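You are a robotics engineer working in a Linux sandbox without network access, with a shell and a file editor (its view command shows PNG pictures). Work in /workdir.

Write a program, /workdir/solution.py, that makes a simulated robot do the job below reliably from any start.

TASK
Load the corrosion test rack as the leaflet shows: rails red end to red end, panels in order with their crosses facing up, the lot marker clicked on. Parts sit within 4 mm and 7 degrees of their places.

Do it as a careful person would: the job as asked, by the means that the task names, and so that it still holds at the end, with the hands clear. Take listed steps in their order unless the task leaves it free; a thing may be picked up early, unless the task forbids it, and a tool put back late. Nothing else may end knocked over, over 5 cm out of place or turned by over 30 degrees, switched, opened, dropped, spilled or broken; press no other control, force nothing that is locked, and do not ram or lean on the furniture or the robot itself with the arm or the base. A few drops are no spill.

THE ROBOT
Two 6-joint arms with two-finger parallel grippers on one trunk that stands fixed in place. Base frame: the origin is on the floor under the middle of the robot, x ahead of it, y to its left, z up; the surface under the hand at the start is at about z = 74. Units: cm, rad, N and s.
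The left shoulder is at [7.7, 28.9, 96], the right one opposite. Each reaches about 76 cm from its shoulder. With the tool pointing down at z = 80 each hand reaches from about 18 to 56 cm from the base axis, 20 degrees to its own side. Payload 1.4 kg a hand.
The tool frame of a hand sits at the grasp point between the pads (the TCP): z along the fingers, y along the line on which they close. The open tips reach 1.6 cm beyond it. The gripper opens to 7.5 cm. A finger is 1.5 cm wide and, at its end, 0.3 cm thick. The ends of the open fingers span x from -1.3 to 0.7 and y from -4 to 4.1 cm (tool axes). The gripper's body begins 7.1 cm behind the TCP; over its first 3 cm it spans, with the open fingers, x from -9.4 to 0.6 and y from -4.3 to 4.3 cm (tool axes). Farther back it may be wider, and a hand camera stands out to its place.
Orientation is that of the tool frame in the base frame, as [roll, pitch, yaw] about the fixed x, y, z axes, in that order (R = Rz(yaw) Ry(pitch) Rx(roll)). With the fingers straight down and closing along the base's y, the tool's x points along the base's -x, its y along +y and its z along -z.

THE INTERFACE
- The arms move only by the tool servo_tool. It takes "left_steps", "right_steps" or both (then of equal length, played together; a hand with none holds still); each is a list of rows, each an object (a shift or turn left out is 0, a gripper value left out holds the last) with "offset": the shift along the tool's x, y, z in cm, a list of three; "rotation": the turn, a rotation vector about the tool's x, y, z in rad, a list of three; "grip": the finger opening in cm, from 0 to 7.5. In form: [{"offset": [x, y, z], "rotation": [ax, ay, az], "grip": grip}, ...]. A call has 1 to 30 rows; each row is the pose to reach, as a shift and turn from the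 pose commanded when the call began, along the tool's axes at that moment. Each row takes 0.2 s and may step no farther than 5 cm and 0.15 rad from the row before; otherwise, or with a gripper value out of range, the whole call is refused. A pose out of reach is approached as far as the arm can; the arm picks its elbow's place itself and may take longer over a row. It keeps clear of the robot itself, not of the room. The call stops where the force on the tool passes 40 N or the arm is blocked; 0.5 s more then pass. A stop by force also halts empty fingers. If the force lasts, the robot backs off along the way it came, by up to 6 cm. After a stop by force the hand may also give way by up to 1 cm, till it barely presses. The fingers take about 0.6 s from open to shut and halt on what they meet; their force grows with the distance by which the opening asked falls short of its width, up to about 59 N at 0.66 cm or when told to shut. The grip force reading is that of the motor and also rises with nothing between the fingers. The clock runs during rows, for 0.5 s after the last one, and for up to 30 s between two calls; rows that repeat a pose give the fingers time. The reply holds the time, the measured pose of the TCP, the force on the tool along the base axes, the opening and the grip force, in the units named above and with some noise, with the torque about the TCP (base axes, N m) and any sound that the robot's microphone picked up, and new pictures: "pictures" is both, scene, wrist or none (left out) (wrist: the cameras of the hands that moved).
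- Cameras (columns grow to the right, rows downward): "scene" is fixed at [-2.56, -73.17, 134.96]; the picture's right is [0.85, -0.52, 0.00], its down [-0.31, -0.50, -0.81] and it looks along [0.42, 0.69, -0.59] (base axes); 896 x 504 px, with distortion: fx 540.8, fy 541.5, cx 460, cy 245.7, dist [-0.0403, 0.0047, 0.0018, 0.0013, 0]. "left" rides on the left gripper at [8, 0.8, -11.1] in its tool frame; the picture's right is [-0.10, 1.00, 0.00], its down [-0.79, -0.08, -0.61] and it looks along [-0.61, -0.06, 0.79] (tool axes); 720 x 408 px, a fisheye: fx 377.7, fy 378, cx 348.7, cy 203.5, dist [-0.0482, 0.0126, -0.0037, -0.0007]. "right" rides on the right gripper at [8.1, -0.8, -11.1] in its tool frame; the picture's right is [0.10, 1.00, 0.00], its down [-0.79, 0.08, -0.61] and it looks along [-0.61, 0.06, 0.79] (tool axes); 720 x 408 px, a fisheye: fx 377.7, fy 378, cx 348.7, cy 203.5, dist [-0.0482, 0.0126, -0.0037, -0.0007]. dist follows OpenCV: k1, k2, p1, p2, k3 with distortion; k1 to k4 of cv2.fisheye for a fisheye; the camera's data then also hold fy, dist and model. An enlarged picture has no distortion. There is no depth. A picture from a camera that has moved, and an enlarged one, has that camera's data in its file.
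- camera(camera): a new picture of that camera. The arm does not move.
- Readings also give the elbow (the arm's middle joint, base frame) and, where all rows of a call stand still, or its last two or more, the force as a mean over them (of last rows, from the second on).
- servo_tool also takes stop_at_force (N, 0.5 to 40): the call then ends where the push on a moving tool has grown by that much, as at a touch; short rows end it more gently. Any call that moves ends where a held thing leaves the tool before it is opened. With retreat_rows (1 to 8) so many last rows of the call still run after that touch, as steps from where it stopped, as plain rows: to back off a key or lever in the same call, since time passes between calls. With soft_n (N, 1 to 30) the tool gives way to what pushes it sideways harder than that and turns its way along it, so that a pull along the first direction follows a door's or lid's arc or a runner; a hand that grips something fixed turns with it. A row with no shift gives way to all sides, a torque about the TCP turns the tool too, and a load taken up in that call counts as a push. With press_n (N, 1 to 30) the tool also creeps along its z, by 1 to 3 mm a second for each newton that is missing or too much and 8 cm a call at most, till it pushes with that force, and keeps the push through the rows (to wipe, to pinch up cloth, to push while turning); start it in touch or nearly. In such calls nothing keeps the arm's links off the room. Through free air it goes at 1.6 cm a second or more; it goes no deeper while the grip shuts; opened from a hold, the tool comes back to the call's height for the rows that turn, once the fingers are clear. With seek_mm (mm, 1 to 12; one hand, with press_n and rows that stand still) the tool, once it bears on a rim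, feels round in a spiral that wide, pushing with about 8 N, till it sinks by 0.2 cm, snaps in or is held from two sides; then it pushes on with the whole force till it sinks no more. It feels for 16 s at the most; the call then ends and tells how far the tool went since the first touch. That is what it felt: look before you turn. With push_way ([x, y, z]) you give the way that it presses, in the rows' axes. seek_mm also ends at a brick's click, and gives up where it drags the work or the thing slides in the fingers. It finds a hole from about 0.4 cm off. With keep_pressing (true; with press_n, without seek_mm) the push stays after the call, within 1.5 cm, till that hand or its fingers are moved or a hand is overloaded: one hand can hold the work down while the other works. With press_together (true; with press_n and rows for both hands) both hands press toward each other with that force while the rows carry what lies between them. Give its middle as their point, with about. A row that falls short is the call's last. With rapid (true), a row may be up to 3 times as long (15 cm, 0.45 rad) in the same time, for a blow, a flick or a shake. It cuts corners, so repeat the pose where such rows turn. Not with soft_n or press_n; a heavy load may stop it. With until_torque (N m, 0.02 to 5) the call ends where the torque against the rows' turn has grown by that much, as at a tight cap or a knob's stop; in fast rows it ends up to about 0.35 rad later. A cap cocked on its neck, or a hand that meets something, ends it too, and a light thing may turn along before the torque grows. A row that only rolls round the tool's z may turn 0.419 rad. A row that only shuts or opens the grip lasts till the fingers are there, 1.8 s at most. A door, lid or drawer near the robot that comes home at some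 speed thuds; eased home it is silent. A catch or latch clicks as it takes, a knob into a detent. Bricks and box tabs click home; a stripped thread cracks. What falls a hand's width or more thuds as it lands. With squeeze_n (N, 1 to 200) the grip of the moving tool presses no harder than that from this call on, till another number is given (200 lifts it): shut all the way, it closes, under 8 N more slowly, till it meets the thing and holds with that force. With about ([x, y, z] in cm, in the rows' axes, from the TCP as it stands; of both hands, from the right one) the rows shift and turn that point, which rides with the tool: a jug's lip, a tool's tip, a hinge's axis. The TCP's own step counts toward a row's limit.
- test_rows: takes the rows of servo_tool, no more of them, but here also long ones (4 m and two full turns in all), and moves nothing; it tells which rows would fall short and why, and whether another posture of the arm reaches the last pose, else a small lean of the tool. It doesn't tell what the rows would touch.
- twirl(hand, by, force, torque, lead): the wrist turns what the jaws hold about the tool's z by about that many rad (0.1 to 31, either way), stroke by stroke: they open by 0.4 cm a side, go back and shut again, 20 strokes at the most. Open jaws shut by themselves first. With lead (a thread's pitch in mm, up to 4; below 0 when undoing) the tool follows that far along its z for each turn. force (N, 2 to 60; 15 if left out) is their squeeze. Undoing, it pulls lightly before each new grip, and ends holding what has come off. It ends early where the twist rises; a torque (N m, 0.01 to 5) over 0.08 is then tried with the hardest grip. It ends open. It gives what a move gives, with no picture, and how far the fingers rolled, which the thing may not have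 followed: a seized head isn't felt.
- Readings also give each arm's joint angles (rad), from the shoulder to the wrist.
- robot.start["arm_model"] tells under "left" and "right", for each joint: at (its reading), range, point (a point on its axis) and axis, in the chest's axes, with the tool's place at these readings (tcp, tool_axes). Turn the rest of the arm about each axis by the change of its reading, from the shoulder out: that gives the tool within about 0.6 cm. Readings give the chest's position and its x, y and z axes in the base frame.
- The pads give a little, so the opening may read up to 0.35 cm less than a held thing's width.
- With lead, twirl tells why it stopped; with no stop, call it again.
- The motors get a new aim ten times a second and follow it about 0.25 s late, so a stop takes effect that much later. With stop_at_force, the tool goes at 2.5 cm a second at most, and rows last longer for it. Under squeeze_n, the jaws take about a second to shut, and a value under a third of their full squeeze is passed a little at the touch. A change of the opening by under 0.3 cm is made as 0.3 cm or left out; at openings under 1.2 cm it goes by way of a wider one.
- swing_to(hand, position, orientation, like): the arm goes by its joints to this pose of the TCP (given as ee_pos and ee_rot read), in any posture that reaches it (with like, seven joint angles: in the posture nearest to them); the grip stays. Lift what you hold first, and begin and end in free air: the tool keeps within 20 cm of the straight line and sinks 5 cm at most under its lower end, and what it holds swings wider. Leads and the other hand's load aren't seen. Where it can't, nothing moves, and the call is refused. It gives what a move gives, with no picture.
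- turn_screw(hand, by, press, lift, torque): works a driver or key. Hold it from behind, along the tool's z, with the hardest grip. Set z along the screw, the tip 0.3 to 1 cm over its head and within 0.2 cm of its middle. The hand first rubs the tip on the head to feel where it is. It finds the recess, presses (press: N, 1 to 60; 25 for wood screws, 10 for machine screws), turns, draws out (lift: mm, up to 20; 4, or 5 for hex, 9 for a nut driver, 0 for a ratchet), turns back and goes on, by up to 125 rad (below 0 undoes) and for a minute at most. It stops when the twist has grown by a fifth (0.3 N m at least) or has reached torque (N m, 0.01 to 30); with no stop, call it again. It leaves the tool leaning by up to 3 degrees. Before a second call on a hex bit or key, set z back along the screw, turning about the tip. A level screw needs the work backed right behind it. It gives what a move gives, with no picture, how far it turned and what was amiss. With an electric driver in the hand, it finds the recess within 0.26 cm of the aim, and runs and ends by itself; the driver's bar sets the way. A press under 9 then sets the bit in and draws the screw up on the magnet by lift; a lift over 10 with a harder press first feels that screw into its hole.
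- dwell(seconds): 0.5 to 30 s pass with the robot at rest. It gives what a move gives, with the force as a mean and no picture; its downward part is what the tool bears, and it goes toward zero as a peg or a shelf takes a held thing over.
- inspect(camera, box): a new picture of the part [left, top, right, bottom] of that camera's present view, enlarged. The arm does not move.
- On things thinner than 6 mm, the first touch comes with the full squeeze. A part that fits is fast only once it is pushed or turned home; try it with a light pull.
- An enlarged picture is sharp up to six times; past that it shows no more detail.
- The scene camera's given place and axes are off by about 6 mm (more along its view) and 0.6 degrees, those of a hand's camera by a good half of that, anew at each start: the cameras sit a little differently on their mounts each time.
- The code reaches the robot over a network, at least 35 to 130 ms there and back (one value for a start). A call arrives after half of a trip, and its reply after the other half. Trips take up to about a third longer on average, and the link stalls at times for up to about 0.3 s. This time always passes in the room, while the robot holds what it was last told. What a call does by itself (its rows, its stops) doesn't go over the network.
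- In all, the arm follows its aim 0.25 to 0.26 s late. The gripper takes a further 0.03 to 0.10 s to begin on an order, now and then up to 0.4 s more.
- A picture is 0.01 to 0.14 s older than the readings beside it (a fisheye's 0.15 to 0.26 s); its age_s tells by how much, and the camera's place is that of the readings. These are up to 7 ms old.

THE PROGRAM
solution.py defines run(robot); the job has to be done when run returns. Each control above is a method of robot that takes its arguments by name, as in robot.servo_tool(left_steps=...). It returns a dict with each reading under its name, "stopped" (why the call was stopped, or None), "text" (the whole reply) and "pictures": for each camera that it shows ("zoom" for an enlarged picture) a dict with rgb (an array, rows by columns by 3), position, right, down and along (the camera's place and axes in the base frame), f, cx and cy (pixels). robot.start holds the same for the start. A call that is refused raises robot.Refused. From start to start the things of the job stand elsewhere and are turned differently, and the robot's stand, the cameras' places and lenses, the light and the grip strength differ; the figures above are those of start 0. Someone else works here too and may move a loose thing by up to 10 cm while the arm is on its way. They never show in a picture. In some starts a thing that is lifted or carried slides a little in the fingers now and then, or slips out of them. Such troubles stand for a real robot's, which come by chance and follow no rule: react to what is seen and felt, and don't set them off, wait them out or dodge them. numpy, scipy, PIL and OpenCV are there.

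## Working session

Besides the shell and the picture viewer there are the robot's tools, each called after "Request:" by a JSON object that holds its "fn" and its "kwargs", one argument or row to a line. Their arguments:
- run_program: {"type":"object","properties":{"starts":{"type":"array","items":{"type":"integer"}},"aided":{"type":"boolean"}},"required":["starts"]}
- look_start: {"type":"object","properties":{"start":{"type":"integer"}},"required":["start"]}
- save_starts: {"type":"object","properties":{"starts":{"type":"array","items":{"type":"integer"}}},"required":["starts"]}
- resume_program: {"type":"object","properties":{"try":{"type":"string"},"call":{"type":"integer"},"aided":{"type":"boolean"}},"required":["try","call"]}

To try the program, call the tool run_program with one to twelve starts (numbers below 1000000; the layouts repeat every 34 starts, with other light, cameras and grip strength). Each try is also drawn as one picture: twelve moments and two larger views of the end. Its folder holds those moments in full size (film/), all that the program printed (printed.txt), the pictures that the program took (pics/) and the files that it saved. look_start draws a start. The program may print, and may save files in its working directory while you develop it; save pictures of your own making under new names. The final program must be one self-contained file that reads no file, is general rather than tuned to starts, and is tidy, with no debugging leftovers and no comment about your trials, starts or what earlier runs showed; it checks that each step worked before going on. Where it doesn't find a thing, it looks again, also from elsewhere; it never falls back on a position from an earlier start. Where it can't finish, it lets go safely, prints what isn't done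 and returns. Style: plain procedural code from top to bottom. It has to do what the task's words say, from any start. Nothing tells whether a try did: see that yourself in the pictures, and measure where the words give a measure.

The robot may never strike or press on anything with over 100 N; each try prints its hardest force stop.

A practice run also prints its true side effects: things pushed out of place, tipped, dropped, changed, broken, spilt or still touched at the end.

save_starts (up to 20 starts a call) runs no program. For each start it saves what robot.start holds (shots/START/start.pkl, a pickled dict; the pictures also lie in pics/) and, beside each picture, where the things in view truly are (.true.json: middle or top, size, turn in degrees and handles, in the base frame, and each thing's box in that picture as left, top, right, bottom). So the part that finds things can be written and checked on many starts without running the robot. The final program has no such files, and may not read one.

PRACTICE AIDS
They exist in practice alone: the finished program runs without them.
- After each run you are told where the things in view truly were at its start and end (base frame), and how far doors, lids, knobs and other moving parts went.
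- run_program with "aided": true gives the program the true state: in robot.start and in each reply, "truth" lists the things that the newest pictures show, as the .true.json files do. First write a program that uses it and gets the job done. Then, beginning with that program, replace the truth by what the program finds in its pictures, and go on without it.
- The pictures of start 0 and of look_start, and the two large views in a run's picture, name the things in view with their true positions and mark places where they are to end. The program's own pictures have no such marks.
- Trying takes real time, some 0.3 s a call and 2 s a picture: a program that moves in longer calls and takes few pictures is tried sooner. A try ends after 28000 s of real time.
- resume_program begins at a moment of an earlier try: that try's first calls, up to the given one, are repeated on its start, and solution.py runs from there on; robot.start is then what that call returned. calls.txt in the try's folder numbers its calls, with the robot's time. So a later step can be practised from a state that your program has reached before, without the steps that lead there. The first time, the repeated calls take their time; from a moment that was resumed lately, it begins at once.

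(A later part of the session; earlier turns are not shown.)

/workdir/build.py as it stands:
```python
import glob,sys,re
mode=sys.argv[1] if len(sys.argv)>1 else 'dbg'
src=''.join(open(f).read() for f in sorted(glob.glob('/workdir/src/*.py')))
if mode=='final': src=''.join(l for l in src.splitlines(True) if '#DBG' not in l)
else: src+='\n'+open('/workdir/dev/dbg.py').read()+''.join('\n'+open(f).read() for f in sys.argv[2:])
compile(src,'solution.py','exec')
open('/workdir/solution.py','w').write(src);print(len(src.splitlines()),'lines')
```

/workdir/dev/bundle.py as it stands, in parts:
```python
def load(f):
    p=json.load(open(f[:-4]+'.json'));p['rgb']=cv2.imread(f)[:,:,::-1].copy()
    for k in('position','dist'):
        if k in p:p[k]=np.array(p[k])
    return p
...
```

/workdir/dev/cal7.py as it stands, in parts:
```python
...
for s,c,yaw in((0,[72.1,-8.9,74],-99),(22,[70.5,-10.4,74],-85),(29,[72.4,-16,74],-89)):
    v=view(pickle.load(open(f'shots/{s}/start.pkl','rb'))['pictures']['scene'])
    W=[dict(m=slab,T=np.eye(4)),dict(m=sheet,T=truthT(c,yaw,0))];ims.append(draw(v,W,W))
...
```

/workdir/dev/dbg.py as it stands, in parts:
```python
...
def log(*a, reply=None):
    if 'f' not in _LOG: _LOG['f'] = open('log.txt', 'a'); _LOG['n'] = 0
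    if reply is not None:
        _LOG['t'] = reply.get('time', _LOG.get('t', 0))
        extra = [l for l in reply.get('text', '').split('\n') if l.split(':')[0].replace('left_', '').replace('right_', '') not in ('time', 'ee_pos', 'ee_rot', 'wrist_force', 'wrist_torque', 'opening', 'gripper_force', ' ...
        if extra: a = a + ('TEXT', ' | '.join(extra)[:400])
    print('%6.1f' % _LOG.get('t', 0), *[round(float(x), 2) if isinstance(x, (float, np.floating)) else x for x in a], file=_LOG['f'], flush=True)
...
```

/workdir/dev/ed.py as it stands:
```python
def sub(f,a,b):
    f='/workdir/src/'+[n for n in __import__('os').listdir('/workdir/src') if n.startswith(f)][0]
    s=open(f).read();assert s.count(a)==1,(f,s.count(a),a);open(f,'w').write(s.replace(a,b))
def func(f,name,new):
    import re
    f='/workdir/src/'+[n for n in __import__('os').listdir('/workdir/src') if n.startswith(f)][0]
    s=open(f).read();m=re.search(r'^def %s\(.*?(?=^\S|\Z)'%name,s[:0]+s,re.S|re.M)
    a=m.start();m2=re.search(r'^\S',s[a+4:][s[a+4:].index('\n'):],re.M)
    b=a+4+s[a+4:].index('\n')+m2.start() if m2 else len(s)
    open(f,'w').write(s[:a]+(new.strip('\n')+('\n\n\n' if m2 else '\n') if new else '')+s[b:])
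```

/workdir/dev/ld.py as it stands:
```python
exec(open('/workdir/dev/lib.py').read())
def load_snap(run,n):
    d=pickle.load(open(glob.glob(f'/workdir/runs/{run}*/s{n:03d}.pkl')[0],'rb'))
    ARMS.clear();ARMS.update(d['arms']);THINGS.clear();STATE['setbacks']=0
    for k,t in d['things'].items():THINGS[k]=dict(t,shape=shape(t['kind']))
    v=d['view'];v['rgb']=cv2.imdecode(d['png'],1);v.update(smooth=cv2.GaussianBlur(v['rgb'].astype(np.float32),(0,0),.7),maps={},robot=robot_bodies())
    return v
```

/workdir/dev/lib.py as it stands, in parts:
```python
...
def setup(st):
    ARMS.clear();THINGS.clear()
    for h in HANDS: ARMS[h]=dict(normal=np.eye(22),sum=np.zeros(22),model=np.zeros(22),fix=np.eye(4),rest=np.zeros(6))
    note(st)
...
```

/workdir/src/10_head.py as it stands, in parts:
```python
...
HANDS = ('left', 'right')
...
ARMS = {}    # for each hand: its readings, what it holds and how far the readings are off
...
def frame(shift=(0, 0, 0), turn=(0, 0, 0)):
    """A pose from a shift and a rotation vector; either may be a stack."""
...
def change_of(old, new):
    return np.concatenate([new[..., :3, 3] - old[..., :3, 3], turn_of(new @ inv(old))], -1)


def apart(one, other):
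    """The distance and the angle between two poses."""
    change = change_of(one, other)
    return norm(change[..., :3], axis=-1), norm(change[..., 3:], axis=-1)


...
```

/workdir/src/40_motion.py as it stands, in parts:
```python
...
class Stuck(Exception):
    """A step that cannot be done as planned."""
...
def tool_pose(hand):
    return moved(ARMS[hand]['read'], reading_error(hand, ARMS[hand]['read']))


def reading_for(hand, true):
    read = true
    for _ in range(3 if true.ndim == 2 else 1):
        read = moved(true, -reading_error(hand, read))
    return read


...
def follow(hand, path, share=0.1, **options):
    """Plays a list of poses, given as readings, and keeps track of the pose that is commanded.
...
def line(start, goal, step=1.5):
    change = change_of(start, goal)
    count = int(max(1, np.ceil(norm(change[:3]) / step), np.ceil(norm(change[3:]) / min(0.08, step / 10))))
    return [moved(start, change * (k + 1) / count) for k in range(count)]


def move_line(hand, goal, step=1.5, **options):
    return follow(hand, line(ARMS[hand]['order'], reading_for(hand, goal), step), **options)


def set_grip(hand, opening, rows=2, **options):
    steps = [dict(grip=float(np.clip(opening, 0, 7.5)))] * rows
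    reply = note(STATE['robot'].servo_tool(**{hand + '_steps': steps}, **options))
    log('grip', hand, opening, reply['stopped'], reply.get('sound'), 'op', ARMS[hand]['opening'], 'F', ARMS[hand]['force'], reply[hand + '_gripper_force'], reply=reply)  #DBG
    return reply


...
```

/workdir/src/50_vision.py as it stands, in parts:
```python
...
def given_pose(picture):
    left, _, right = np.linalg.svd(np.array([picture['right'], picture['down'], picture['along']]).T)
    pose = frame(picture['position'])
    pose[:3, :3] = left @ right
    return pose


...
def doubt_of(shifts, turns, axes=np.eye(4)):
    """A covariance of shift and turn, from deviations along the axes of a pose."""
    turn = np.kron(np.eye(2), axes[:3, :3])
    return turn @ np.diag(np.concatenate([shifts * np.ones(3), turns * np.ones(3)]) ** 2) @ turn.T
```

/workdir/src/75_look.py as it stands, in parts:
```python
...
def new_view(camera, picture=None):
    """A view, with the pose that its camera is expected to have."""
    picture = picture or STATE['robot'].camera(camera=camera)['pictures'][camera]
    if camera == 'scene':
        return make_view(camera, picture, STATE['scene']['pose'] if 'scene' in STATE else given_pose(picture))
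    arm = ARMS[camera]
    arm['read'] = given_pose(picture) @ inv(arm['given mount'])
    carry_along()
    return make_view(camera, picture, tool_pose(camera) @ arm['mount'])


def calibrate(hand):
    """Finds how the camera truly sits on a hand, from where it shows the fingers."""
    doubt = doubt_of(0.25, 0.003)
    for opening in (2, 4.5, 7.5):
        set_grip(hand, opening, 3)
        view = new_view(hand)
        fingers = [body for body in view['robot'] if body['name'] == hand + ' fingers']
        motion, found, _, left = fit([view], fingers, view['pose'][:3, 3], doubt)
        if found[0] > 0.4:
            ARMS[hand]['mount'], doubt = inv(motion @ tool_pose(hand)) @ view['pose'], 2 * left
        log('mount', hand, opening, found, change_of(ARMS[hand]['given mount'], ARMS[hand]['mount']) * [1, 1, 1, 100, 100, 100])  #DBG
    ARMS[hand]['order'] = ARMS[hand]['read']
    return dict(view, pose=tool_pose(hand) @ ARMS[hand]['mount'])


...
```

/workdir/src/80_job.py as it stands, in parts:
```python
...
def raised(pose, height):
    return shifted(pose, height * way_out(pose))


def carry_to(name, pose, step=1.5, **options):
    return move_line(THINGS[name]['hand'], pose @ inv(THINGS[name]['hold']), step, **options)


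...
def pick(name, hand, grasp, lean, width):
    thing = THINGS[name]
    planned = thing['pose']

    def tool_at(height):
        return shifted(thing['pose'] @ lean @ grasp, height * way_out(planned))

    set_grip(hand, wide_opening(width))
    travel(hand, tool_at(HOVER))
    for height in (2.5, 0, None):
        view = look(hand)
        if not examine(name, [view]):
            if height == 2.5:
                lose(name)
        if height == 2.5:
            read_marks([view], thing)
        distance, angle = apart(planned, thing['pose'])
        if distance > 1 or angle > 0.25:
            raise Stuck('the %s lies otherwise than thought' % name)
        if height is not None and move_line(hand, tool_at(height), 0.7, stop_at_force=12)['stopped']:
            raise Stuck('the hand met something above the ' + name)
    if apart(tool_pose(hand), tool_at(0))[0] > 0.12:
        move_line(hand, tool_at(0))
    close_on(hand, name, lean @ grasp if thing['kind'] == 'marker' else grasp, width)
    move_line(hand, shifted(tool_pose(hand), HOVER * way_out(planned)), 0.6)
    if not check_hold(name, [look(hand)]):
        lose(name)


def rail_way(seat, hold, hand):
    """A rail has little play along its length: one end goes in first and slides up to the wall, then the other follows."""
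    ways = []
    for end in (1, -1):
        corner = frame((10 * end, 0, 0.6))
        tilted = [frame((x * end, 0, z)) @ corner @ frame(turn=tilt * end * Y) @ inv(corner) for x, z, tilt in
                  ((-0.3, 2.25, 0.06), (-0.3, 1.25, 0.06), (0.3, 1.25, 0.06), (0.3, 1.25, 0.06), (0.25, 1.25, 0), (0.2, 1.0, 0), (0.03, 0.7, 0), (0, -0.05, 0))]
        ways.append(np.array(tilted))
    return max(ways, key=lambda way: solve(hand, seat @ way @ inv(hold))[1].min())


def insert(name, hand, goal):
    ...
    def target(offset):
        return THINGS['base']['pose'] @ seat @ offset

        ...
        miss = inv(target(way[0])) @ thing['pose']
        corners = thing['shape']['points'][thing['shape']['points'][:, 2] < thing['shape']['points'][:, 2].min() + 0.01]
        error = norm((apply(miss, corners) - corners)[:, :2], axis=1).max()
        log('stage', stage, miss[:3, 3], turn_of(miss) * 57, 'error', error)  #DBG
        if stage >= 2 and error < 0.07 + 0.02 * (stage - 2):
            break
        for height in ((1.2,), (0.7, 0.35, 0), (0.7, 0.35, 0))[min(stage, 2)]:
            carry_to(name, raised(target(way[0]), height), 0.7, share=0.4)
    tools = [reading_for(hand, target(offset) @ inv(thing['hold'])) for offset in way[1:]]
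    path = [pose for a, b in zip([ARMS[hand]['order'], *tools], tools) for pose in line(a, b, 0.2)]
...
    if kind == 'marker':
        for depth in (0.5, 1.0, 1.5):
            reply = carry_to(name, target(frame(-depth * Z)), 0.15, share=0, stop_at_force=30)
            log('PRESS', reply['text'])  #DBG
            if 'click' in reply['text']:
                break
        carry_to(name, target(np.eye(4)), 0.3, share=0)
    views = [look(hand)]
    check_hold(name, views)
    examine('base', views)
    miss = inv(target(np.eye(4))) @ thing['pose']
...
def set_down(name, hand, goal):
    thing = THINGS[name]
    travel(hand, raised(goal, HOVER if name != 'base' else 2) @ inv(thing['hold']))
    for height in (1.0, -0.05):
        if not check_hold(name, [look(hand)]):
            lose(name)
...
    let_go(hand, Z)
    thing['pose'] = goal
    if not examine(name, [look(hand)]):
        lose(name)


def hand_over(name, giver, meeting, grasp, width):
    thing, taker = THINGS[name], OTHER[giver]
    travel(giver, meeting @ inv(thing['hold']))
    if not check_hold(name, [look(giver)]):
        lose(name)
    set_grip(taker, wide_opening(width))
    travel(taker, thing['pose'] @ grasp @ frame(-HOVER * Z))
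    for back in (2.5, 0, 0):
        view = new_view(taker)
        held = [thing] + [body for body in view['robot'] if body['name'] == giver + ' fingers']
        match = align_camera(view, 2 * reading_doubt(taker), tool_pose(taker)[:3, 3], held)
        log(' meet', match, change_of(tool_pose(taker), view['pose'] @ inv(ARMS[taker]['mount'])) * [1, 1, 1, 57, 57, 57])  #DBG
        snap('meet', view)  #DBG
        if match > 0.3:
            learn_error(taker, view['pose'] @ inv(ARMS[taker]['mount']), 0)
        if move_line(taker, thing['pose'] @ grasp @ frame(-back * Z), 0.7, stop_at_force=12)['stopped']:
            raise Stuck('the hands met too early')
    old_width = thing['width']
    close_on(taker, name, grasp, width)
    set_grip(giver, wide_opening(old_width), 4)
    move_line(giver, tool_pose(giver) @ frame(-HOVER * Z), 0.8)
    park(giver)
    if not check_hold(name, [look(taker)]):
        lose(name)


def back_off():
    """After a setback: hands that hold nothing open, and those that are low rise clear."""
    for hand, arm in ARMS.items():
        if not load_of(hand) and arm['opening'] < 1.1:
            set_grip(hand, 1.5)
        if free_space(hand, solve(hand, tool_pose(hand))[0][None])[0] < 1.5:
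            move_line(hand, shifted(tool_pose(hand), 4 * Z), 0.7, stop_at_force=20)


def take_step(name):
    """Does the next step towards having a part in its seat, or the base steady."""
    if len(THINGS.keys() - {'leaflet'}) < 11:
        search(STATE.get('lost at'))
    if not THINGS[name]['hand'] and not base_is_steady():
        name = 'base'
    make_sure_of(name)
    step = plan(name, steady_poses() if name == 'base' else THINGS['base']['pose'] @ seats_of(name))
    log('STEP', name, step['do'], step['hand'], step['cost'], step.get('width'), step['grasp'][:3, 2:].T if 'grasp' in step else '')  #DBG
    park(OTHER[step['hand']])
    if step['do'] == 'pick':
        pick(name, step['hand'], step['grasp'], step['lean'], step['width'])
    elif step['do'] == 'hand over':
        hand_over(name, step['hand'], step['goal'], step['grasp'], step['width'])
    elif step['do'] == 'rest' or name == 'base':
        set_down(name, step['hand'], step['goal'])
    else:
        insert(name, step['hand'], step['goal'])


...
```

```bash
cd /workdir && grep "stage\|inserted\|seat\|SET\|STEP\|closing\|TEXT" runs/011_start2/log.txt | cut -c1-150 | head -70; grep TEXT runs/011_start2/log.txt | head -5; echo; sed -n '/STEP green place/,$p' runs/011_start2/log.txt | grep -v "snap\|locate\|examine" | head -40 | cut -c1-250
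```

```text
   1.6 grip left 2 None None op 1.96 F [-0.5  0.3 -0.3] 0.2 TEXT left joints allow a turn about the tool's z of: [1.571, -2.618]
   3.3 grip left 4.5 None None op 4.47 F [-0.6  0.4 -0.1] 0.0 TEXT left joints allow a turn about the tool's z of: [1.571, -2.618]
   4.8 grip left 7.5 None None op 7.46 F [-0.5  0.5  0.8] 0.0 TEXT left joints allow a turn about the tool's z of: [1.571, -2.618]
   6.6 grip right 2 None None op 2.02 F [-0.7  0.4 -0.3] 0.1 TEXT right joints allow a turn about the tool's z of: [1.92, -2.269]
   8.2 grip right 4.5 None None op 4.53 F [-0.1 -0.2 -0.3] 0.1 TEXT right joints allow a turn about the tool's z of: [1.92, -2.269]
   9.7 grip right 7.5 None None op 7.5 F [-0.4 -0.7 -0.2] 0.0 TEXT right joints allow a turn about the tool's z of: [1.92, -2.269]
  25.8   servo left 10  F [-1.7 -3.  -1.3] op 7.46 lag [ 0.05  0.11 -0.11 -0.06  0.16 -0.21] TEXT left joints allow a turn about the tool's z of: [2.0
  30.8   servo right 21  F [ 2.2  4.  -2. ] op 7.5 lag [-0.11  0.09  0.   -0.07  0.04 -0.05] TEXT right joints allow a turn about the tool's z of: [2.
  30.8 STEP first rail pick right 0.84 0.8 [[ 0.    0.   -1.  ]
  33.2 grip right 2.6 None None op 2.62 F [ 0.6  0.4 -0.6] 0.0 TEXT right joints allow a turn about the tool's z of: [2.094, -2.094]
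  39.7   servo right 28  F [3.9 0.5 0.5] op 2.62 lag [ 0.13  0.14  0.01  0.11 -0.03 -0.15] TEXT right joints allow a turn about the tool's z of: [3.31
  42.0   servo right 7  F [-1.5 -0.4 -0.2] op 2.62 lag [ 0.08  0.01  0.02 -0.05  0.15 -0.3 ] TEXT right joints allow a turn about the tool's z of: [3.
  44.6   servo right 5  F [-0.1  0.4  1.8] op 2.62 lag [ 0.04  0.03  0.03 -0.22  0.25 -0.1 ] TEXT right joints allow a turn about the tool's z of: [3.
  46.8   servo right 4  F [-0.1 -1.1  1.2] op 2.62 lag [ 0.03  0.01  0.03  0.04 -0.06 -0.14] TEXT right joints allow a turn about the tool's z of: [3.
  48.2   servo right 1  F [ 0.2 -1.1  1.7] op 2.62 lag [ 0.05 -0.03  0.02 -0.01 -0.07 -0.1 ] TEXT right joints allow a turn about the tool's z of: [3.
  48.2 closing first rail [-0.03  0.05  0.02 -0.07 -0.01 -0.1 ]
  50.2 grip right 0 None None op 0.73 F [0.9 0.4 1.2] 50.2 TEXT right joints allow a turn about the tool's z of: [3.491, -0.698]
  53.0   servo right 10  F [ 0.5 -0.6 -3. ] op 0.73 lag [-0.01  0.01 -0.09  0.   -0.11  0.02] TEXT right joints allow a turn about the tool's z of: [3
  53.0 STEP first rail place right 0.35 None 
  55.3   servo right 5  F [-2.6  0.  -0.6] op 0.73 lag [ 0.26  0.2   0.06 -0.23 -0.07 -0.33] TEXT right joints allow a turn about the tool's z of: [3.
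  55.3 stage 0 [0.13 0.36 2.74] [ 0.16 -3.66 -0.22] error 0.43
  57.2   servo right 3  F [0.4 0.4 1.2] op 0.73 lag [ 0.05 -0.07  0.15 -0.29  0.1  -0.09] TEXT right joints allow a turn about the tool's z of: [3.491
  57.2 stage 1 [0.19 0.16 1.3 ] [-0.22 -0.35  0.05] error 0.26
  58.7   servo right 1  F [-1.9 -0.3  0. ] op 0.73 lag [-0.05 -0.04  0.04 -0.33  0.28  0.13] TEXT right joints allow a turn about the tool's z of: [3.
  59.7   servo right 1  F [-0.6 -0.2 -0.5] op 0.73 lag [ 0.02  0.08 -0.02  0.13 -0.11  0.1 ] TEXT right joints allow a turn about the tool's z of: [3.
  60.7   servo right 1  F [-0.8  0.4  0.7] op 0.73 lag [ 0.01 -0.06  0.    0.13 -0.23  0.04] TEXT right joints allow a turn about the tool's z of: [3.
  60.7 stage 2 [0.22 0.13 0.  ] [ 0.12  0.12 -0.02] error 0.25
  62.1   servo right 1  F [-0.8 -0.3 -2.2] op 0.73 lag [-0.03  0.05 -0.14  0.1   0.05  0.05] TEXT right joints allow a turn about the tool's z of: [3.
  63.1   servo right 1  F [ 0.  -0.3  1.4] op 0.73 lag [ 0.01 -0.   -0.01  0.1  -0.06  0.05] TEXT right joints allow a turn about the tool's z of: [3.
  64.1   servo right 1  F [-0.8  0.8  0.5] op 0.73 lag [ 0.02 -0.05 -0.    0.1  -0.18 -0.02] TEXT right joints allow a turn about the tool's z of: [3.
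  64.1 stage 3 [ 0.24  0.13 -0.02] [ 0.11  0.12 -0.  ] error 0.27
  65.8   servo right 2  F [ 5.1  1.  -1.8] op 0.73 lag [ 0.    0.04 -0.12  0.14  0.09  0.06] TEXT right joints allow a turn about the tool's z of: [3.
  66.8   servo right 1  F [0.3 0.7 1. ] op 0.73 lag [-0.04  0.02  0.09  0.14  0.09  0.06] TEXT right joints allow a turn about the tool's z of: [3.491
  67.8   servo right 1  F [-0.4  0.   0.8] op 0.73 lag [-0.05  0.05  0.04  0.14 -0.02  0.05] TEXT right joints allow a turn about the tool's z of: [3.
  67.8 stage 4 [0.25 0.08 0.03] [-0.04  0.09 -0.03] error 0.26
  69.5   servo right 2  F [ 1.  -0.5  0.2] op 0.73 lag [-0.05  0.01 -0.14 -0.25  0.08  0.03] TEXT right joints allow a turn about the tool's z of: [3.
  70.5   servo right 1  F [-2.  -1.3  0.7] op 0.73 lag [ 0.02  0.04  0.06 -0.25 -0.03  0.14] TEXT right joints allow a turn about the tool's z of: [3.
  71.5   servo right 1  F [ 0.2 -0.9  1. ] op 0.73 lag [-0.01  0.01  0.07 -0.25 -0.03  0.14] TEXT right joints allow a turn about the tool's z of: [3.
  71.5 stage 5 [0.21 0.12 0.04] [ 0.01 -0.25  0.01] error 0.24
  73.0   servo right 1  F [ 0.1 -0.1 -2.5] op 0.73 lag [-0.05 -0.07 -0.21  0.06  0.39 -0.15] TEXT right joints allow a turn about the tool's z of: [3.
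  74.0   servo right 1  F [-0.9 -0.6  0.5] op 0.73 lag [ 0.01 -0.04  0.07  0.07 -0.01 -0.06] TEXT right joints allow a turn about the tool's z of: [3.
  75.0   servo right 1  F [-1.9 -1.7 -0.4] op 0.73 lag [ 0.03  0.04  0.07  0.07 -0.01  0.05] TEXT right joints allow a turn about the tool's z of: [3.
  80.2   servo right 22  F [ 0.7 -0.1  2.7] op 0.73 lag [-0.04  0.07  0.15  0.5   0.04  0.01] TEXT right joints allow a turn about the tool's z of: [3
  80.2 inserted [-0.    0.04  0.13] [-0.09  0.39  0.02]
  82.1 grip right 1.45 None None op 1.43 F [ 0.1 -1.2  1.3] 0.1 TEXT right joints allow a turn about the tool's z of: [3.491, -0.698]
  83.7   servo right 4  F [ 3.   0.3 -3.1] op 1.43 lag [ 0.01  0.09 -0.17 -0.    0.    0.01] TEXT right joints allow a turn about the tool's z of: [3.
  85.3   servo right 4  F [ 0.7  0.6 -1.7] op 1.43 lag [-0.11  0.03 -0.04 -0.01 -0.    0.02] TEXT right joints allow a turn about the tool's z of: [3.
  85.3 seat check first rail [0.82] [215] [-0.01  0.01  0.03] [-0.01 -0.05  0.02]
  85.3 STEP second rail pick right 1.04 0.8 [[ 0.    0.   -1.  ]
  87.1 grip right 2.6 None None op 2.64 F [-0.1 -0.6 -2.3] 0.0 TEXT right joints allow a turn about the tool's z of: [3.491, -0.698]
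  93.7   servo right 28  F [3.1 0.2 0.6] op 2.64 lag [ 0.03  0.01  0.13 -0.09 -0.26  0.13] TEXT right joints allow a turn about the tool's z of: [0.17
  96.1   servo right 5  F [-0.5 -1.1  0.9] op 2.64 lag [ 0.01  0.03  0.21  0.02  0.25 -0.02] TEXT right joints allow a turn about the tool's z of: [0.
  98.4   servo right 4  F [1.6 0.6 0. ] op 2.64 lag [ 0.05 -0.01 -0.01  0.22 -0.03 -0.17] TEXT right joints allow a turn about the tool's z of: [0.175
  99.9   servo right 1  F [-5.5 -0.9  0. ] op 2.64 lag [ 0.03 -0.06 -0.06  0.15  0.   -0.01] TEXT right joints allow a turn about the tool's z of: [0.
  99.9 closing second rail [ 0.06 -0.03 -0.06 -0.   -0.15 -0.01]
 101.9 grip right 0 None None op 0.73 F [-0.9  0.1  0.8] 49.6 TEXT right joints allow a turn about the tool's z of: [0.175, -4.014]
 104.7   servo right 10  F [ 0.2  0.7 -1.9] op 0.73 lag [ 0.02 -0.08 -0.18  0.01 -0.12 -0.12] TEXT right joints allow a turn about the tool's z of: [0
 104.7 STEP second rail place right 0.38 None 
 111.7   servo right 28  F [ 2.1  0.1 -1.3] op 0.73 lag [-0.11  0.03 -0.04 -0.09 -0.01 -0.05] TEXT right joints allow a turn about the tool's z of: [3
 113.0   servo right 3  F [-0.9  0.6 -1.7] op 0.73 lag [-0.08  0.04  0.03  0.16  0.12 -0.45] TEXT right joints allow a turn about the tool's z of: [3.
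 113.0 stage 0 [-0.1  -0.01  2.24] [ 0.02 -0.51 -0.45] error 0.14
 114.8   servo right 2  F [-5.1 -1.2  0.2] op 0.73 lag [-0.05  0.01  0.02 -0.08 -0.07 -0.06] TEXT right joints allow a turn about the tool's z of: [3.
 114.8 stage 1 [0.23 0.15 1.19] [ 0.1  -0.13 -0.23] error 0.3
 116.3   servo right 1  F [-0.5  0.2  1.3] op 0.73 lag [-0.05  0.01  0.1  -0.06 -0.09 -0.14] TEXT right joints allow a turn about the tool's z of: [3.
 117.3   servo right 1  F [-0.3  0.1  1.4] op 0.73 lag [ 0.03 -0.04  0.   -0.06 -0.15 -0.26] TEXT right joints allow a turn about the tool's z of: [3.
 118.3   servo right 1  F [-0.2  0.5  0.1] op 0.73 lag [-0.03  0.02  0.01 -0.06 -0.15  0.03] TEXT right joints allow a turn about the tool's z of: [3.
 118.3 stage 2 [ 0.2   0.13 -0.05] [ 0.11 -0.15  0.04] error 0.24
 120.0   servo right 2  F [ 0.8  0.2 -2.2] op 0.73 lag [-0.05  0.03 -0.21 -0.12 -0.03  0.19] TEXT right joints allow a turn about the tool's z of: [3.
 121.0   servo right 1  F [ 0.  -0.1 -0.6] op 0.73 lag [-0.01 -0.02  0.05  0.16  0.09 -0.1 ] TEXT right joints allow a turn about the tool's z of: [3.
 122.0   servo right 1  F [-0.8  0.1  1.3] op 0.73 lag [ 0.01 -0.01  0.08  0.17  0.09 -0.1 ] TEXT right joints allow a turn about the tool's z of: [3.
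   1.6 grip left 2 None None op 1.96 F [-0.5  0.3 -0.3] 0.2 TEXT left joints allow a turn about the tool's z of: [1.571, -2.618]
   3.3 grip left 4.5 None None op 4.47 F [-0.6  0.4 -0.1] 0.0 TEXT left joints allow a turn about the tool's z of: [1.571, -2.618]
   4.8 grip left 7.5 None None op 7.46 F [-0.5  0.5  0.8] 0.0 TEXT left joints allow a turn about the tool's z of: [1.571, -2.618]
   6.6 grip right 2 None None op 2.02 F [-0.7  0.4 -0.3] 0.1 TEXT right joints allow a turn about the tool's z of: [1.92, -2.269]
   8.2 grip right 4.5 None None op 4.53 F [-0.1 -0.2 -0.3] 0.1 TEXT right joints allow a turn about the tool's z of: [1.92, -2.269]

 394.4 STEP green place left 0.44 None 
 400.5   servo left 24  F [-3.4  5.8 -2.3] op 0.24 lag [-0.07  0.06 -0.1   0.52  0.34 -0.46] TEXT left joints allow a turn about the tool's z of: [0.698, -0.873]
 400.5   match green edges 0.85 0.87 colours 1.0 27
 400.5   hold green [62] [-0.04 -0.02 -0.02 -0.03  0.05 -0.11]
 400.5   match base edges 0.69 0.8 colours 1.0 8
 400.5 stage 0 [ 0.12 -0.14  3.46] [-0.92 -0.53 -0.33] error 0.2
 402.6   servo left 4  F [ 3.7 -7.7  0.3] op 0.24 lag [-0.07  0.09 -0.08  0.28  0.29 -0.23] TEXT left joints allow a turn about the tool's z of: [0.698, -0.873]
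 402.6   match green edges 0.85 0.86 colours 1.0 27
 402.6   hold green [61] [-0.04 -0.02 -0.03 -0.03  0.11 -0.11]
 402.6   match base edges 0.75 0.74 colours 1.0 21
 402.6 stage 1 [-0.32  0.14  1.17] [-0.14  0.34  0.13] error 0.35
 404.2   servo left 1  F [-4.   7.5 -2.1] op 0.24 lag [-0.   -0.04  0.05  0.18  0.04 -0.03] TEXT left joints allow a turn about the tool's z of: [0.524, -0.873]
 405.1   servo left 1  F [-5.   9.6 -2. ] op 0.24 lag [-0.04  0.04 -0.05  0.39  0.24  0.02] TEXT left joints allow a turn about the tool's z of: [0.524, -0.873]
 406.1   servo left 1  F [ 6.5 -8.6 -1.5] op 0.24 lag [ 0.01 -0.02 -0.03 -0.02 -0.04 -0.05] TEXT left joints allow a turn about the tool's z of: [0.524, -0.873]
 406.1   match green edges 0.83 0.83 colours 1.0 27
 406.1   hold green [61] [-0.04 -0.02 -0.04 -0.04  0.13 -0.09]
 406.1   match base edges 0.63 0.63 colours 1.0 23
 406.1 stage 2 [-0.06  0.14 -0.06] [0.13 0.13 0.04] error 0.16
 407.9   servo left 2  F [ 3.4 -6.  -1.4] op 0.24 lag [-0.03  0.04 -0.23  0.17  0.02  0.09] TEXT left joints allow a turn about the tool's z of: [0.698, -0.873]
 408.9   servo left 1  F [-2.7  6.3 -1.5] op 0.24 lag [ 0.08  0.01  0.06 -0.01 -0.12  0.07] TEXT left joints allow a turn about the tool's z of: [0.524, -0.873]
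 409.9   servo left 1  F [-2.6  6.3 -1. ] op 0.24 lag [-0.06  0.06 -0.08  0.27 -0.01  0.04] TEXT left joints allow a turn about the tool's z of: [0.524, -0.873]
 409.9   match green edges 0.83 0.85 colours 1.0 27
 409.9   hold green [60] [-0.03 -0.02 -0.05 -0.05  0.16 -0.08]
 409.9   match base edges 0.64 0.64 colours 1.0 24
 409.9 stage 3 [-0.07  0.03  0.04] [0.08 0.29 0.02] error 0.08
 411.7   servo left 12  F [-1.2  1.4  0.4] op 0.24 lag [-0.13  0.83  1.69  0.41  0.23 -0.13] TEXT left joints allow a turn about the tool's z of: [0.698, -0.873] | stopped in row 3 (left hand): the force on the tool changed by as much as was asked; t
 411.7   match green edges 0.82 0.84 colours 1.0 27
 411.7   hold green [60] [-0.03 -0.02 -0.05 -0.02  0.19 -0.1 ]
 411.7   match base edges 0.62 0.63 colours 1.0 24
 411.7 inserted [-0.14 -0.15  1.84] [-0.24  0.36 -0.1 ]
 414.6   servo left 7  F [-2.2  2.4 -2.9] op 0.24 lag [-0.19  0.19 -0.32  0.6   0.33  0.11] TEXT left joints allow a turn about the tool's z of: [0.698, -1.047]
 414.6 SETBACK the green did not go in
 414.6 STEP green place left 0.47 None 
 415.8   servo left 2  F [  6.4 -13.   -0.3] op 0.24 lag [-0.23  0.13 -0.21  0.64  0.27 -0.11] TEXT left joints allow a turn about the tool's z of: [0.698, -1.047]
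 415.8   match green edges 0.88 0.85 colours 1.0 27
 415.8   hold green [60] [-0.03 -0.02 -0.06 -0.03  0.22 -0.1 ]
 415.8   match base edges 0.75 0.77 colours 1.0 9
 415.8 stage 0 [-0.06 -0.49  3.11] [-0.49  0.66 -0.23] error 0.49
 417.7   servo left 3  F [-2.6  5.8 -1. ] op 0.24 lag [-0.3   0.19 -0.08  0.64  0.36 -0.17] TEXT left joints allow a turn about the tool's z of: [0.698, -1.047]
 417.7   match green edges 0.86 0.88 colours 1.0 27
```

```bash
cd /workdir && python3 - <<'E'
exec(open('/workdir/dev/ld.py').read())
for n in (1,5,9,12):
    v=load_snap('011',n);a=ARMS['right']
    print(n,v['camera'],change_of(a['order'],a['read'])*[1,1,1,57,57,57],a['given mount'][:3,3],ARMS['left']['given mount'][:3,3])
for s in range(0,8):
    st=pickle.load(open(f'shots/{s}/start.pkl','rb'));setup(st)
    print(s,[ (change_of(np.eye(4),inv(ARMS[h]['read'])@given_pose(st['pictures'][h]))*[1,1,1,57,57,57]) for h in HANDS])
E
cat runs/011_start2/pics/000_right.json; grep -n "given\|mount" dev/cal7.py dev/explib2.py | head
```

```text
1 scene [-0.1   0.08  0.   -0.06  0.04 -0.05] [  7.9   -0.79 -11.13] [  8.09   0.77 -11.17]
5 right [ 0.13 -0.16  0.03  0.03 -0.04 -0.15] [  7.9   -0.79 -11.13] [  8.09   0.77 -11.17]
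9 right [ 0.12 -0.22 -0.03  0.04 -0.08  0.02] [  7.9   -0.79 -11.13] [  8.09   0.77 -11.17]
12 right [ 0.13 -0.15  0.01 -0.19 -0.02  0.03] [  7.9   -0.79 -11.13] [  8.09   0.77 -11.17]
0 [array([  8.06,   0.85, -11.15, -28.31, -31.27,  91.32]), array([  8.06,  -0.89, -11.14, -30.42, -27.66,  80.64])]
1 [array([  8.03,   0.83, -11.14, -28.25, -31.18,  91.32]), array([  8.06,  -0.89, -11.14, -30.34, -27.56,  80.64])]
2 [array([  8.09,   0.77, -11.17, -28.25, -31.24,  91.29]), array([  7.9 ,  -0.79, -11.13, -30.37, -27.66,  80.69])]
3 [array([  7.99,   0.8 , -11.16, -28.26, -31.15,  91.28]), array([  8.15,  -0.77, -11.12, -30.39, -27.45,  80.67])]
4 [array([  8.05,   0.82, -11.13, -28.34, -31.26,  91.26]), array([  8.06,  -0.88, -11.12, -30.37, -27.61,  80.7 ])]
5 [array([  8.05,   0.73, -11.15, -28.26, -31.25,  91.27]), array([  7.92,  -0.72, -11.12, -30.29, -27.58,  80.74])]
6 [array([  8.13,   0.74, -11.15, -28.37, -31.32,  91.21]), array([  7.88,  -0.81, -11.17, -30.44, -27.64,  80.68])]
7 [array([  8.06,   0.8 , -11.15, -28.3 , -31.25,  91.28]), array([  7.94,  -0.85, -11.14, -30.52, -27.64,  80.64])]
{"position": [23.08, -25.28, 109.28], "right": [-0.0983, 0.9952, 0.0041], "down": [0.7854, 0.0751, 0.6144], "along": [0.6111, 0.0637, -0.789], "f": 377.7, "cx": 348.7, "cy": 203.5, "fy": 378.0, "dist": [-0.0482, 0.0126, -0.0037, -0.0007], "model": "fisheye", "age_s": 0.174}dev/explib2.py:34:def mount(h):
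dev/explib2.py:39:    Mi=inv(mount(h))
```

```bash
cd /workdir && python3 - <<'E'
exec(open('/workdir/dev/ed.py').read())
sub('75',"""    doubt = doubt_of(0.25, 0.003)
    for opening""","""    doubt, picture = doubt_of(0.25, 0.003), set_grip(hand, 7.5, 5, pictures='wrist')['pictures'][hand]
    ARMS[hand]['mount'] = ARMS[hand]['given mount'] = inv(ARMS[hand]['read']) @ given_pose(picture)
    for opening""")
sub('75',"""    for hand, arm in ARMS.items():
        arm['mount'] = arm['given mount'] = inv(arm['read']) @ given_pose(robot.start['pictures'][hand])
""","")
sub('40',"""def set_grip(""",'''def feel_along(hand, goals, slack=0.45):
    """Goes through poses in short steps; gives up, and says so, where something holds the tool back."""
    for start, goal in zip([tool_pose(hand), *goals], goals):
        for pose in line(start, goal, 0.6):
            stopped = move_line(hand, pose, 0.25, share=0, stop_at_force=35)['stopped']
            if stopped or apart(tool_pose(hand), pose)[0] > slack:
                return False
    return True


def set_grip(''')
sub('80',"""        if height is not None and move_line(hand, tool_at(height), 0.7, stop_at_force=12)['stopped']:
            raise Stuck('the hand met something above the ' + name)
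""","""        if height == 2.5:
            move_line(hand, tool_at(height), 0.7, share=0.4)
        elif height == 0 and not feel_along(hand, [tool_at(0)]):
            raise Stuck('the hand met something above the ' + name)
""")
sub('80',"""    tools = [reading_for(hand, target(offset) @ inv(thing['hold'])) for offset in way[1:]]
    path = [pose for a, b in zip([ARMS[hand]['order'], *tools], tools) for pose in line(a, b, 0.2)]
    follow(hand, path, share=0, stop_at_force=12)
""","""    feel_along(hand, [target(offset) @ inv(thing['hold']) for offset in way[1:]])
""")
sub('80',"(0.3, 1.25, 0.06), (0.3, 1.25, 0.06),","(0.27, 1.25, 0.06),")
sub('80',"0.15, share=0, stop_at_force=30)","0.15, share=0)")
sub('80',"""        carry_to(name, raised(goal, height), 0.4, share=0.2 * (height > 0), stop_at_force=10)
""","""        carry_to(name, raised(goal, height), 0.4, share=0.3 * (height > 0))
""")
sub('80',"""        if move_line(taker, thing['pose'] @ grasp @ frame(-back * Z), 0.7, stop_at_force=12)['stopped']:
""","""        if not feel_along(taker, [thing['pose'] @ grasp @ frame(-back * Z)]):
""")
s=open('/workdir/dev/dbg.py').read()
s=s.replace("'mean force', '')]","'mean force', '') and 'joints allow' not in l]");open('/workdir/dev/dbg.py','w').write(s)
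E
python3 build.py dbg; cat > lg <<'E'
#!/bin/bash
# lg run pattern
grep -h "${2:-STEP\|SET\|inserted\|seat check\|TEXT\|closing}" /workdir/runs/$1*/log.txt | cut -c1-${3:-150}
E
chmod +x lg; sed -i "s/step\['grasp'\]\[:3, 2:\].T if/step['grasp'][:3, 2:].T.ravel() if/" src/80_job.py; python3 build.py dbg
```

```text
1793 lines
1793 lines
```

Request:
{"fn": "run_program", "kwargs": {
  "starts": [2,1]
}}

```text
start 2: the program ran to its end; ended at 749 s after 564 calls; force stops 0; side effects: corrosion marker is still touched; picture: runs/012_start2/film.png
truly, at the start (base frame, cm): panel rack base middle [42.2, -19.2, 77.4], turned -89.0 degrees; slotted rail middle [32.7, -19.3, 76.7], turned -89.0 degrees; slotted rail middle [51.7, -19.2, 76.7], turned 91.0 degrees; zinc plated test panel middle [43.5, -46.2, 78.9], turned -179.0 degrees; copper plated test panel middle [50.0, -0.2, 78.9], turned 1.0 degrees; black oxide test panel middle [50.4, -38.2, 78.9], turned -179.0 degrees; blue painted test panel middle [43.0, 7.8, 78.9], turned -179.0 degrees; yellow painted test panel middle [36.4, -38.3, 78.9], turned 1.0 degrees; green painted test panel middle [36.0, -0.3, 78.9], turned -179.0 degrees; lot marker middle [28.5, -39.3, 76.1], turned 97.0 degrees; corrosion test kit board middle [40.2, -19.3, 75.3], turned -89.0 degrees; yellow banana plug middle [50.2, 32.0, 74.6], turned -90.0 degrees; yellow banana plug middle [50.2, 28.0, 74.6], turned -90.0 degrees; red banana plug middle [50.2, 23.5, 74.6], turned -90.0 degrees; red banana plug middle [50.2, 19.5, 74.6], turned -90.0 degrees; leaflet middle [71.0, -10.9, 87.3], turned -85.0 degrees
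truly, at the end (base frame, cm): panel rack base middle [42.9, -17.7, 77.4], turned -87.0 degrees; slotted rail middle [44.4, -17.7, 78.2], turned -87.0 degrees; slotted rail middle [41.4, -17.8, 78.2], turned -87.0 degrees; zinc plated test panel middle [42.5, -9.5, 81.5], turned -87.0 degrees; copper plated test panel middle [42.5, -12.4, 81.5], turned -87.0 degrees; black oxide test panel middle [42.7, -15.3, 81.5], turned -87.0 degrees; blue painted test panel middle [43.0, -18.2, 81.5], turned -87.0 degrees; yellow painted test panel middle [43.0, -21.1, 81.5], turned -87.0 degrees; green painted test panel middle [43.1, -24.0, 81.5], turned -87.0 degrees; lot marker middle [43.6, -29.1, 83.8], turned -115.0 degrees; corrosion test kit board middle [40.2, -19.2, 75.3], turned -89.0 degrees; black banana plug middle [50.2, -57.5, 74.6], turned -90.0 degrees; leaflet middle [71.0, -10.9, 87.3], turned -85.0 degrees; black banana plug middle [50.2, -61.5, 74.6], turned -90.0 degrees; green banana plug middle [50.2, -66.0, 74.6], turned -90.0 degrees; black test lead middle [65.6, -59.5, 74.3]
setback second rail the second rail did not go in
setback black the black did not go in
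setback marker the marker did not go in
setback marker the marker did not go in
setback marker the marker did not go in
setback marker the marker did not go in
Not done: marker the marker did not go in

start 1: the program ran to its end; ended at 304 s after 193 calls; force stops 0; side effects: corrosion copper is still touched; picture: runs/012_start1/film.png
truly, at the start (base frame, cm): panel rack base middle [47.4, -9.0, 77.4], turned -91.0 degrees; slotted rail middle [37.9, -8.9, 76.7], turned -91.0 degrees; slotted rail middle [56.9, -9.1, 76.7], turned 89.0 degrees; zinc plated test panel middle [48.1, -36.0, 78.9], turned 179.0 degrees; copper plated test panel middle [55.6, 9.9, 78.9], turned -1.0 degrees; black oxide test panel middle [55.2, -28.1, 78.9], turned 179.0 degrees; blue painted test panel middle [48.7, 18.0, 78.9], turned 179.0 degrees; yellow painted test panel middle [41.2, -27.9, 78.9], turned -1.0 degrees; green painted test panel middle [41.6, 10.1, 78.9], turned 179.0 degrees; lot marker middle [43.9, -34.7, 76.1], turned 103.0 degrees; yellow banana plug middle [55.2, 42.0, 74.6], turned -90.0 degrees; yellow banana plug middle [55.2, 38.0, 74.6], turned -90.0 degrees; red banana plug middle [55.2, 33.5, 74.6], turned -90.0 degrees; black banana plug middle [55.2, -47.5, 74.6], turned -90.0 degrees; black banana plug middle [55.2, -51.5, 74.6], turned -90.0 degrees; red banana plug middle [55.2, 29.5, 74.6], turned -90.0 degrees
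truly, at the end (base frame, cm): panel rack base middle [47.8, 2.0, 77.4], turned -79.0 degrees; slotted rail middle [46.3, 1.8, 78.2], turned -79.0 degrees; slotted rail middle [49.2, 2.3, 78.2], turned -79.0 degrees; zinc plated test panel middle [46.2, 10.1, 81.5], turned -79.0 degrees; copper plated test panel middle [46.2, 9.5, 86.6], turned -79.0 degrees; black oxide test panel middle [55.2, -28.1, 78.9], turned 179.0 degrees; blue painted test panel middle [48.7, 18.0, 78.9], turned 179.0 degrees; yellow painted test panel middle [41.2, -27.9, 78.9], turned -1.0 degrees; green painted test panel middle [41.6, 10.1, 78.9], turned 179.0 degrees; lot marker middle [44.0, -34.6, 76.1], turned 47.0 degrees; corrosion test kit board middle [45.4, -9.0, 75.3], turned -91.0 degrees; red banana plug middle [55.2, 29.5, 74.6], turned -90.0 degrees; red banana plug middle [55.2, 33.5, 74.6], turned -90.0 degrees; yellow banana plug middle [55.2, 38.0, 74.6], turned -90.0 degrees; red test lead middle [70.6, 31.5, 74.3]; leaflet middle [76.6, -15.4, 87.3], turned -94.0 degrees
setback copper the base is not where it was
setback copper the base is not where it was
setback copper the base is not where it was
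setback copper the base is not where it was
Not done: copper the base is not where it was
```

```bash
cd /workdir; ./lg 012_start2 'STEP\|SET\|inserted\|seat check\|stage [2-5]' 110 | head -64; sed -n '/STEP marker place/,/SETBACK/p' runs/012_start2/log.txt | grep -v "snap\|locate" | head -48 | cut -c1-200 | tail -28
```

```text
  33.2 STEP first rail pick right 0.85 0.8 [ 0.    0.   -1.    6.01  0.    2.66]
  59.8 STEP first rail place right 0.25 None 
  67.4 stage 2 [ 0.19  0.03 -0.43] [ 0.19 -0.43 -0.14] error 0.2
  71.0 stage 3 [0.12 0.08 0.02] [-0.28 -0.03  0.23] error 0.17
  74.5 stage 4 [0.18 0.16 0.03] [ 0.11  0.02 -0.24] error 0.27
  78.2 stage 5 [ 0.19  0.1  -0.02] [-0.05  0.03 -0.03] error 0.22
  92.1 inserted [ 0.04 -0.    0.13] [-0.   -0.13  0.31]
  97.6 seat check first rail [0.77] [227] [0.   0.01 0.03] [-0.02 -0.03  0.04]
  97.6 STEP second rail pick right 1.04 0.8 [ 0.    0.   -1.    6.01  0.    2.66]
 121.9 STEP second rail place right 0.37 None 
 135.6 stage 2 [ 0.06  0.05 -0.06] [ 0.14 -0.11  0.19] error 0.1
 139.3 stage 3 [0.16 0.09 0.02] [ 0.11 -0.12  0.03] error 0.19
 142.8 stage 4 [ 0.14  0.14 -0.02] [-0.   -0.17  0.04] error 0.21
 146.3 stage 5 [0.2  0.07 0.07] [-0.19  0.11 -0.08] error 0.22
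 156.1 inserted [0.1  0.26 1.79] [ 0.56 -1.23  0.03]
 159.0 SETBACK the second rail did not go in
 159.0 STEP second rail place right 0.38 None 
 165.4 stage 2 [0.06 0.12 0.02] [-0.05  0.05  0.04] error 0.14
 169.1 stage 3 [0.25 0.08 0.02] [ 0.05 -0.19 -0.04] error 0.27
 172.8 stage 4 [0.21 0.12 0.01] [ 0.04 -0.13 -0.17] error 0.26
 176.2 stage 5 [0.11 0.06 0.04] [-0.21  0.24 -0.08] error 0.13
 190.9 inserted [0.11 0.05 0.02] [ 0.18 -0.38  0.01]
 196.3 seat check second rail [0.75] [212] [0.04 0.02 0.  ] [-0.02 -0.04  0.02]
 196.3 STEP zinc pick right 0.41 0.3 [ 0.    0.5  -0.87  0.   -0.35  7.01]
 218.9 STEP zinc place right 0.12 None 
 229.5 stage 2 [-0.01 -0.03 -0.03] [0.11 0.2  0.  ] error 0.03
 235.7 inserted [ 0.02  0.03 -0.04] [ 0.1  -0.08 -0.19]
 241.0 seat check zinc [0.72] [62] [-0.04 -0.01  0.01] [ 0.07 -1.96 -0.18]
 241.0 STEP copper pick right 0.6 0.3 [ 0.    0.5  -0.87  0.   -0.35  7.01]
 261.2 STEP copper place right 0.16 None 
 272.0 stage 2 [ 0.   -0.   -0.18] [-0.13  0.17 -0.23] error 0.01
 278.1 inserted [-0.03  0.03  0.  ] [0.27 0.06 0.04]
 283.4 seat check copper [0.85] [76] [-0.01 -0.   -0.01] [ 0.35 -2.17 -0.24]
 283.4 STEP black pick right 0.45 0.3 [ 0.    0.26 -0.97  0.   -0.18  7.09]
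 305.5 STEP black place right 0.29 None 
 316.3 stage 2 [-0.01 -0.04 -0.03] [-0.03  0.17 -0.07] error 0.04
 322.4 inserted [0.02 0.14 0.62] [ 0.61 -0.06  0.03]
 325.4 SETBACK the black did not go in
 325.4 STEP black place right 0.29 None 
 332.1 stage 2 [ 0.07 -0.33 -0.38] [-3.01 -0.27  0.07] error 0.34
 335.9 stage 3 [ 0.12  0.12 -0.02] [ 0.31  0.09 -0.17] error 0.18
 339.6 stage 4 [-0.08  0.06 -0.  ] [-0.02  0.05 -0.06] error 0.1
 345.8 inserted [ 0.02 -0.11  0.16] [ 0.05 -0.02 -0.04]
 351.6 seat check black [0.79] [97] [0.03 0.   0.  ] [ 0.3  -2.45 -0.42]
 351.6 STEP blue pick left 0.56 0.3 [ 0.    0.5  -0.87  0.   -0.35  7.01]
 381.7 STEP blue place left 0.32 None 
 392.6 stage 2 [-0.02  0.1   0.11] [-0.09 -0.15 -0.28] error 0.11
 396.1 stage 3 [-0.06  0.1   0.08] [-0.16  0.05  0.04] error 0.12
 399.6 stage 4 [0.06 0.02 0.18] [0.33 0.3  0.14] error 0.06
 405.6 inserted [-0.01  0.12 -0.1 ] [0.3  0.22 0.02]
 411.0 seat check blue [0.8] [68] [ 0.03  0.01 -0.01] [ 0.33 -1.15  0.54]
 411.0 STEP yellow pick right 0.61 0.3 [ 0.    0.26 -0.97  0.   -0.18  7.09]
 445.5 STEP yellow place right 0.18 None 
 456.1 stage 2 [ 0.03 -0.06 -0.03] [-0.15  0.24  0.06] error 0.07
 459.8 stage 3 [0.07 0.11 0.1 ] [ 0.11 -0.03 -0.09] error 0.13
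 463.4 stage 4 [ 0.09 -0.09 -0.1 ] [-0.09 -0.08 -0.04] error 0.13
 467.1 stage 5 [ 0.1   0.   -0.04] [-0.04  0.04 -0.15] error 0.1
 473.3 inserted [ 0.1  -0.01  0.01] [-0.   -0.18 -0.23]
 478.4 seat check yellow [0.82] [103] [ 0.08 -0.   -0.  ] [ 0.1  -1.05  0.  ]
 478.4 STEP green pick left 0.88 0.3 [ 0.    0.71 -0.71  0.   -0.5   6.9 ]
 509.1 STEP green place left 0.46 None 
 520.6 stage 2 [-0.05  0.17  0.01] [0.2  0.42 0.25] error 0.18
 524.3 stage 3 [ 0.02 -0.    0.01] [ 0.09  0.13 -0.01] error 0.02
 530.5 inserted [0.06 0.21 0.1 ] [ 0.35 -0.17 -0.14]
 618.1   examine base [-0.01 -0.03 -0.    0.01 -0.01  0.05]
 618.1 stage 2 [ 0.19 -0.16  0.18] [-0.31  0.   -0.28] error 0.25
 619.5   servo right 1  F [ 0.4 -0.8 -1.3] op 1.67 lag [ 0.03  0.07 -0.15  0.11 -0.04  0.14]
 620.5   servo right 1  F [-1.6  0.7  1. ] op 1.67 lag [ 0.07  0.03  0.04 -0.02 -0.1   0.05]
 621.5   servo right 1  F [-1.8  2.   1.4] op 1.67 lag [0.03 0.03 0.05 0.12 0.03 0.11]
 621.5   match marker edges 0.58 0.56 colours 0.98 51
 621.5   hold marker [79] [ 0.05 -0.    0.1  -0.01 -1.43 -0.  ]
 621.5   match base edges 0.71 0.72 colours 1.0 10
 621.5   examine base [-0.01 -0.02 -0.    0.01 -0.01  0.07]
 621.5 stage 3 [ 0.18 -0.16  0.16] [-0.11 -0.1  -0.01] error 0.24
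 622.9   servo right 1  F [-0.3  0.  -1.9] op 1.67 lag [ 0.02  0.01 -0.11  0.12  0.07  0.05]
 623.9   servo right 1  F [ 0.2 -0.3  0.6] op 1.67 lag [-0.08  0.    0.1   0.09 -0.08 -0.  ]
 624.9   servo right 1  F [-1.5  1.3  1.1] op 1.67 lag [-0.1   0.02  0.02  0.1  -0.05 -0.07]
 624.9   match marker edges 0.6 0.55 colours 0.98 51
 624.9   hold marker [79] [ 0.05 -0.    0.11 -0.01 -1.43 -0.01]
 624.9   match base edges 0.72 0.73 colours 1.0 11
 624.9   examine base [-0.01 -0.01 -0.    0.01 -0.01  0.01]
 624.9 stage 4 [ 0.2  -0.06  0.15] [-0.1  -0.13  0.02] error 0.22
 626.4   servo right 1  F [ 1.3 -1.  -2.1] op 1.67 lag [-0.02 -0.03 -0.11  0.13  0.06  0.05]
 627.4   servo right 1  F [-3.5  2.4  1.4] op 1.67 lag [ 0.02 -0.02  0.05  0.13  0.06  0.11]
 628.4   servo right 1  F [-2.2  2.   1.2] op 1.67 lag [ 0.08  0.04  0.02 -0.13  0.19  0.19]
 628.4   match marker edges 0.6 0.62 colours 0.98 51
 628.4   hold marker [79] [ 0.04 -0.    0.11 -0.01 -1.42 -0.01]
 628.4   match base edges 0.73 0.72 colours 1.0 11
 628.4   examine base [-0.   -0.   -0.    0.01 -0.02  0.02]
 628.4 stage 5 [ 0.12 -0.22  0.12] [-0.08  0.16  0.01] error 0.26
 630.0   servo right 2  F [ 2.3 -1.6 -0.9] op 1.67 lag [ 0.03 -0.02 -0.15 -0.18 -0.06  0.06]
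 631.0   servo right 1  F [-0.4 -1.2  1.6] op 1.67 lag [ 0.02  0.02  0.08 -0.3  -0.08  0.07]
```

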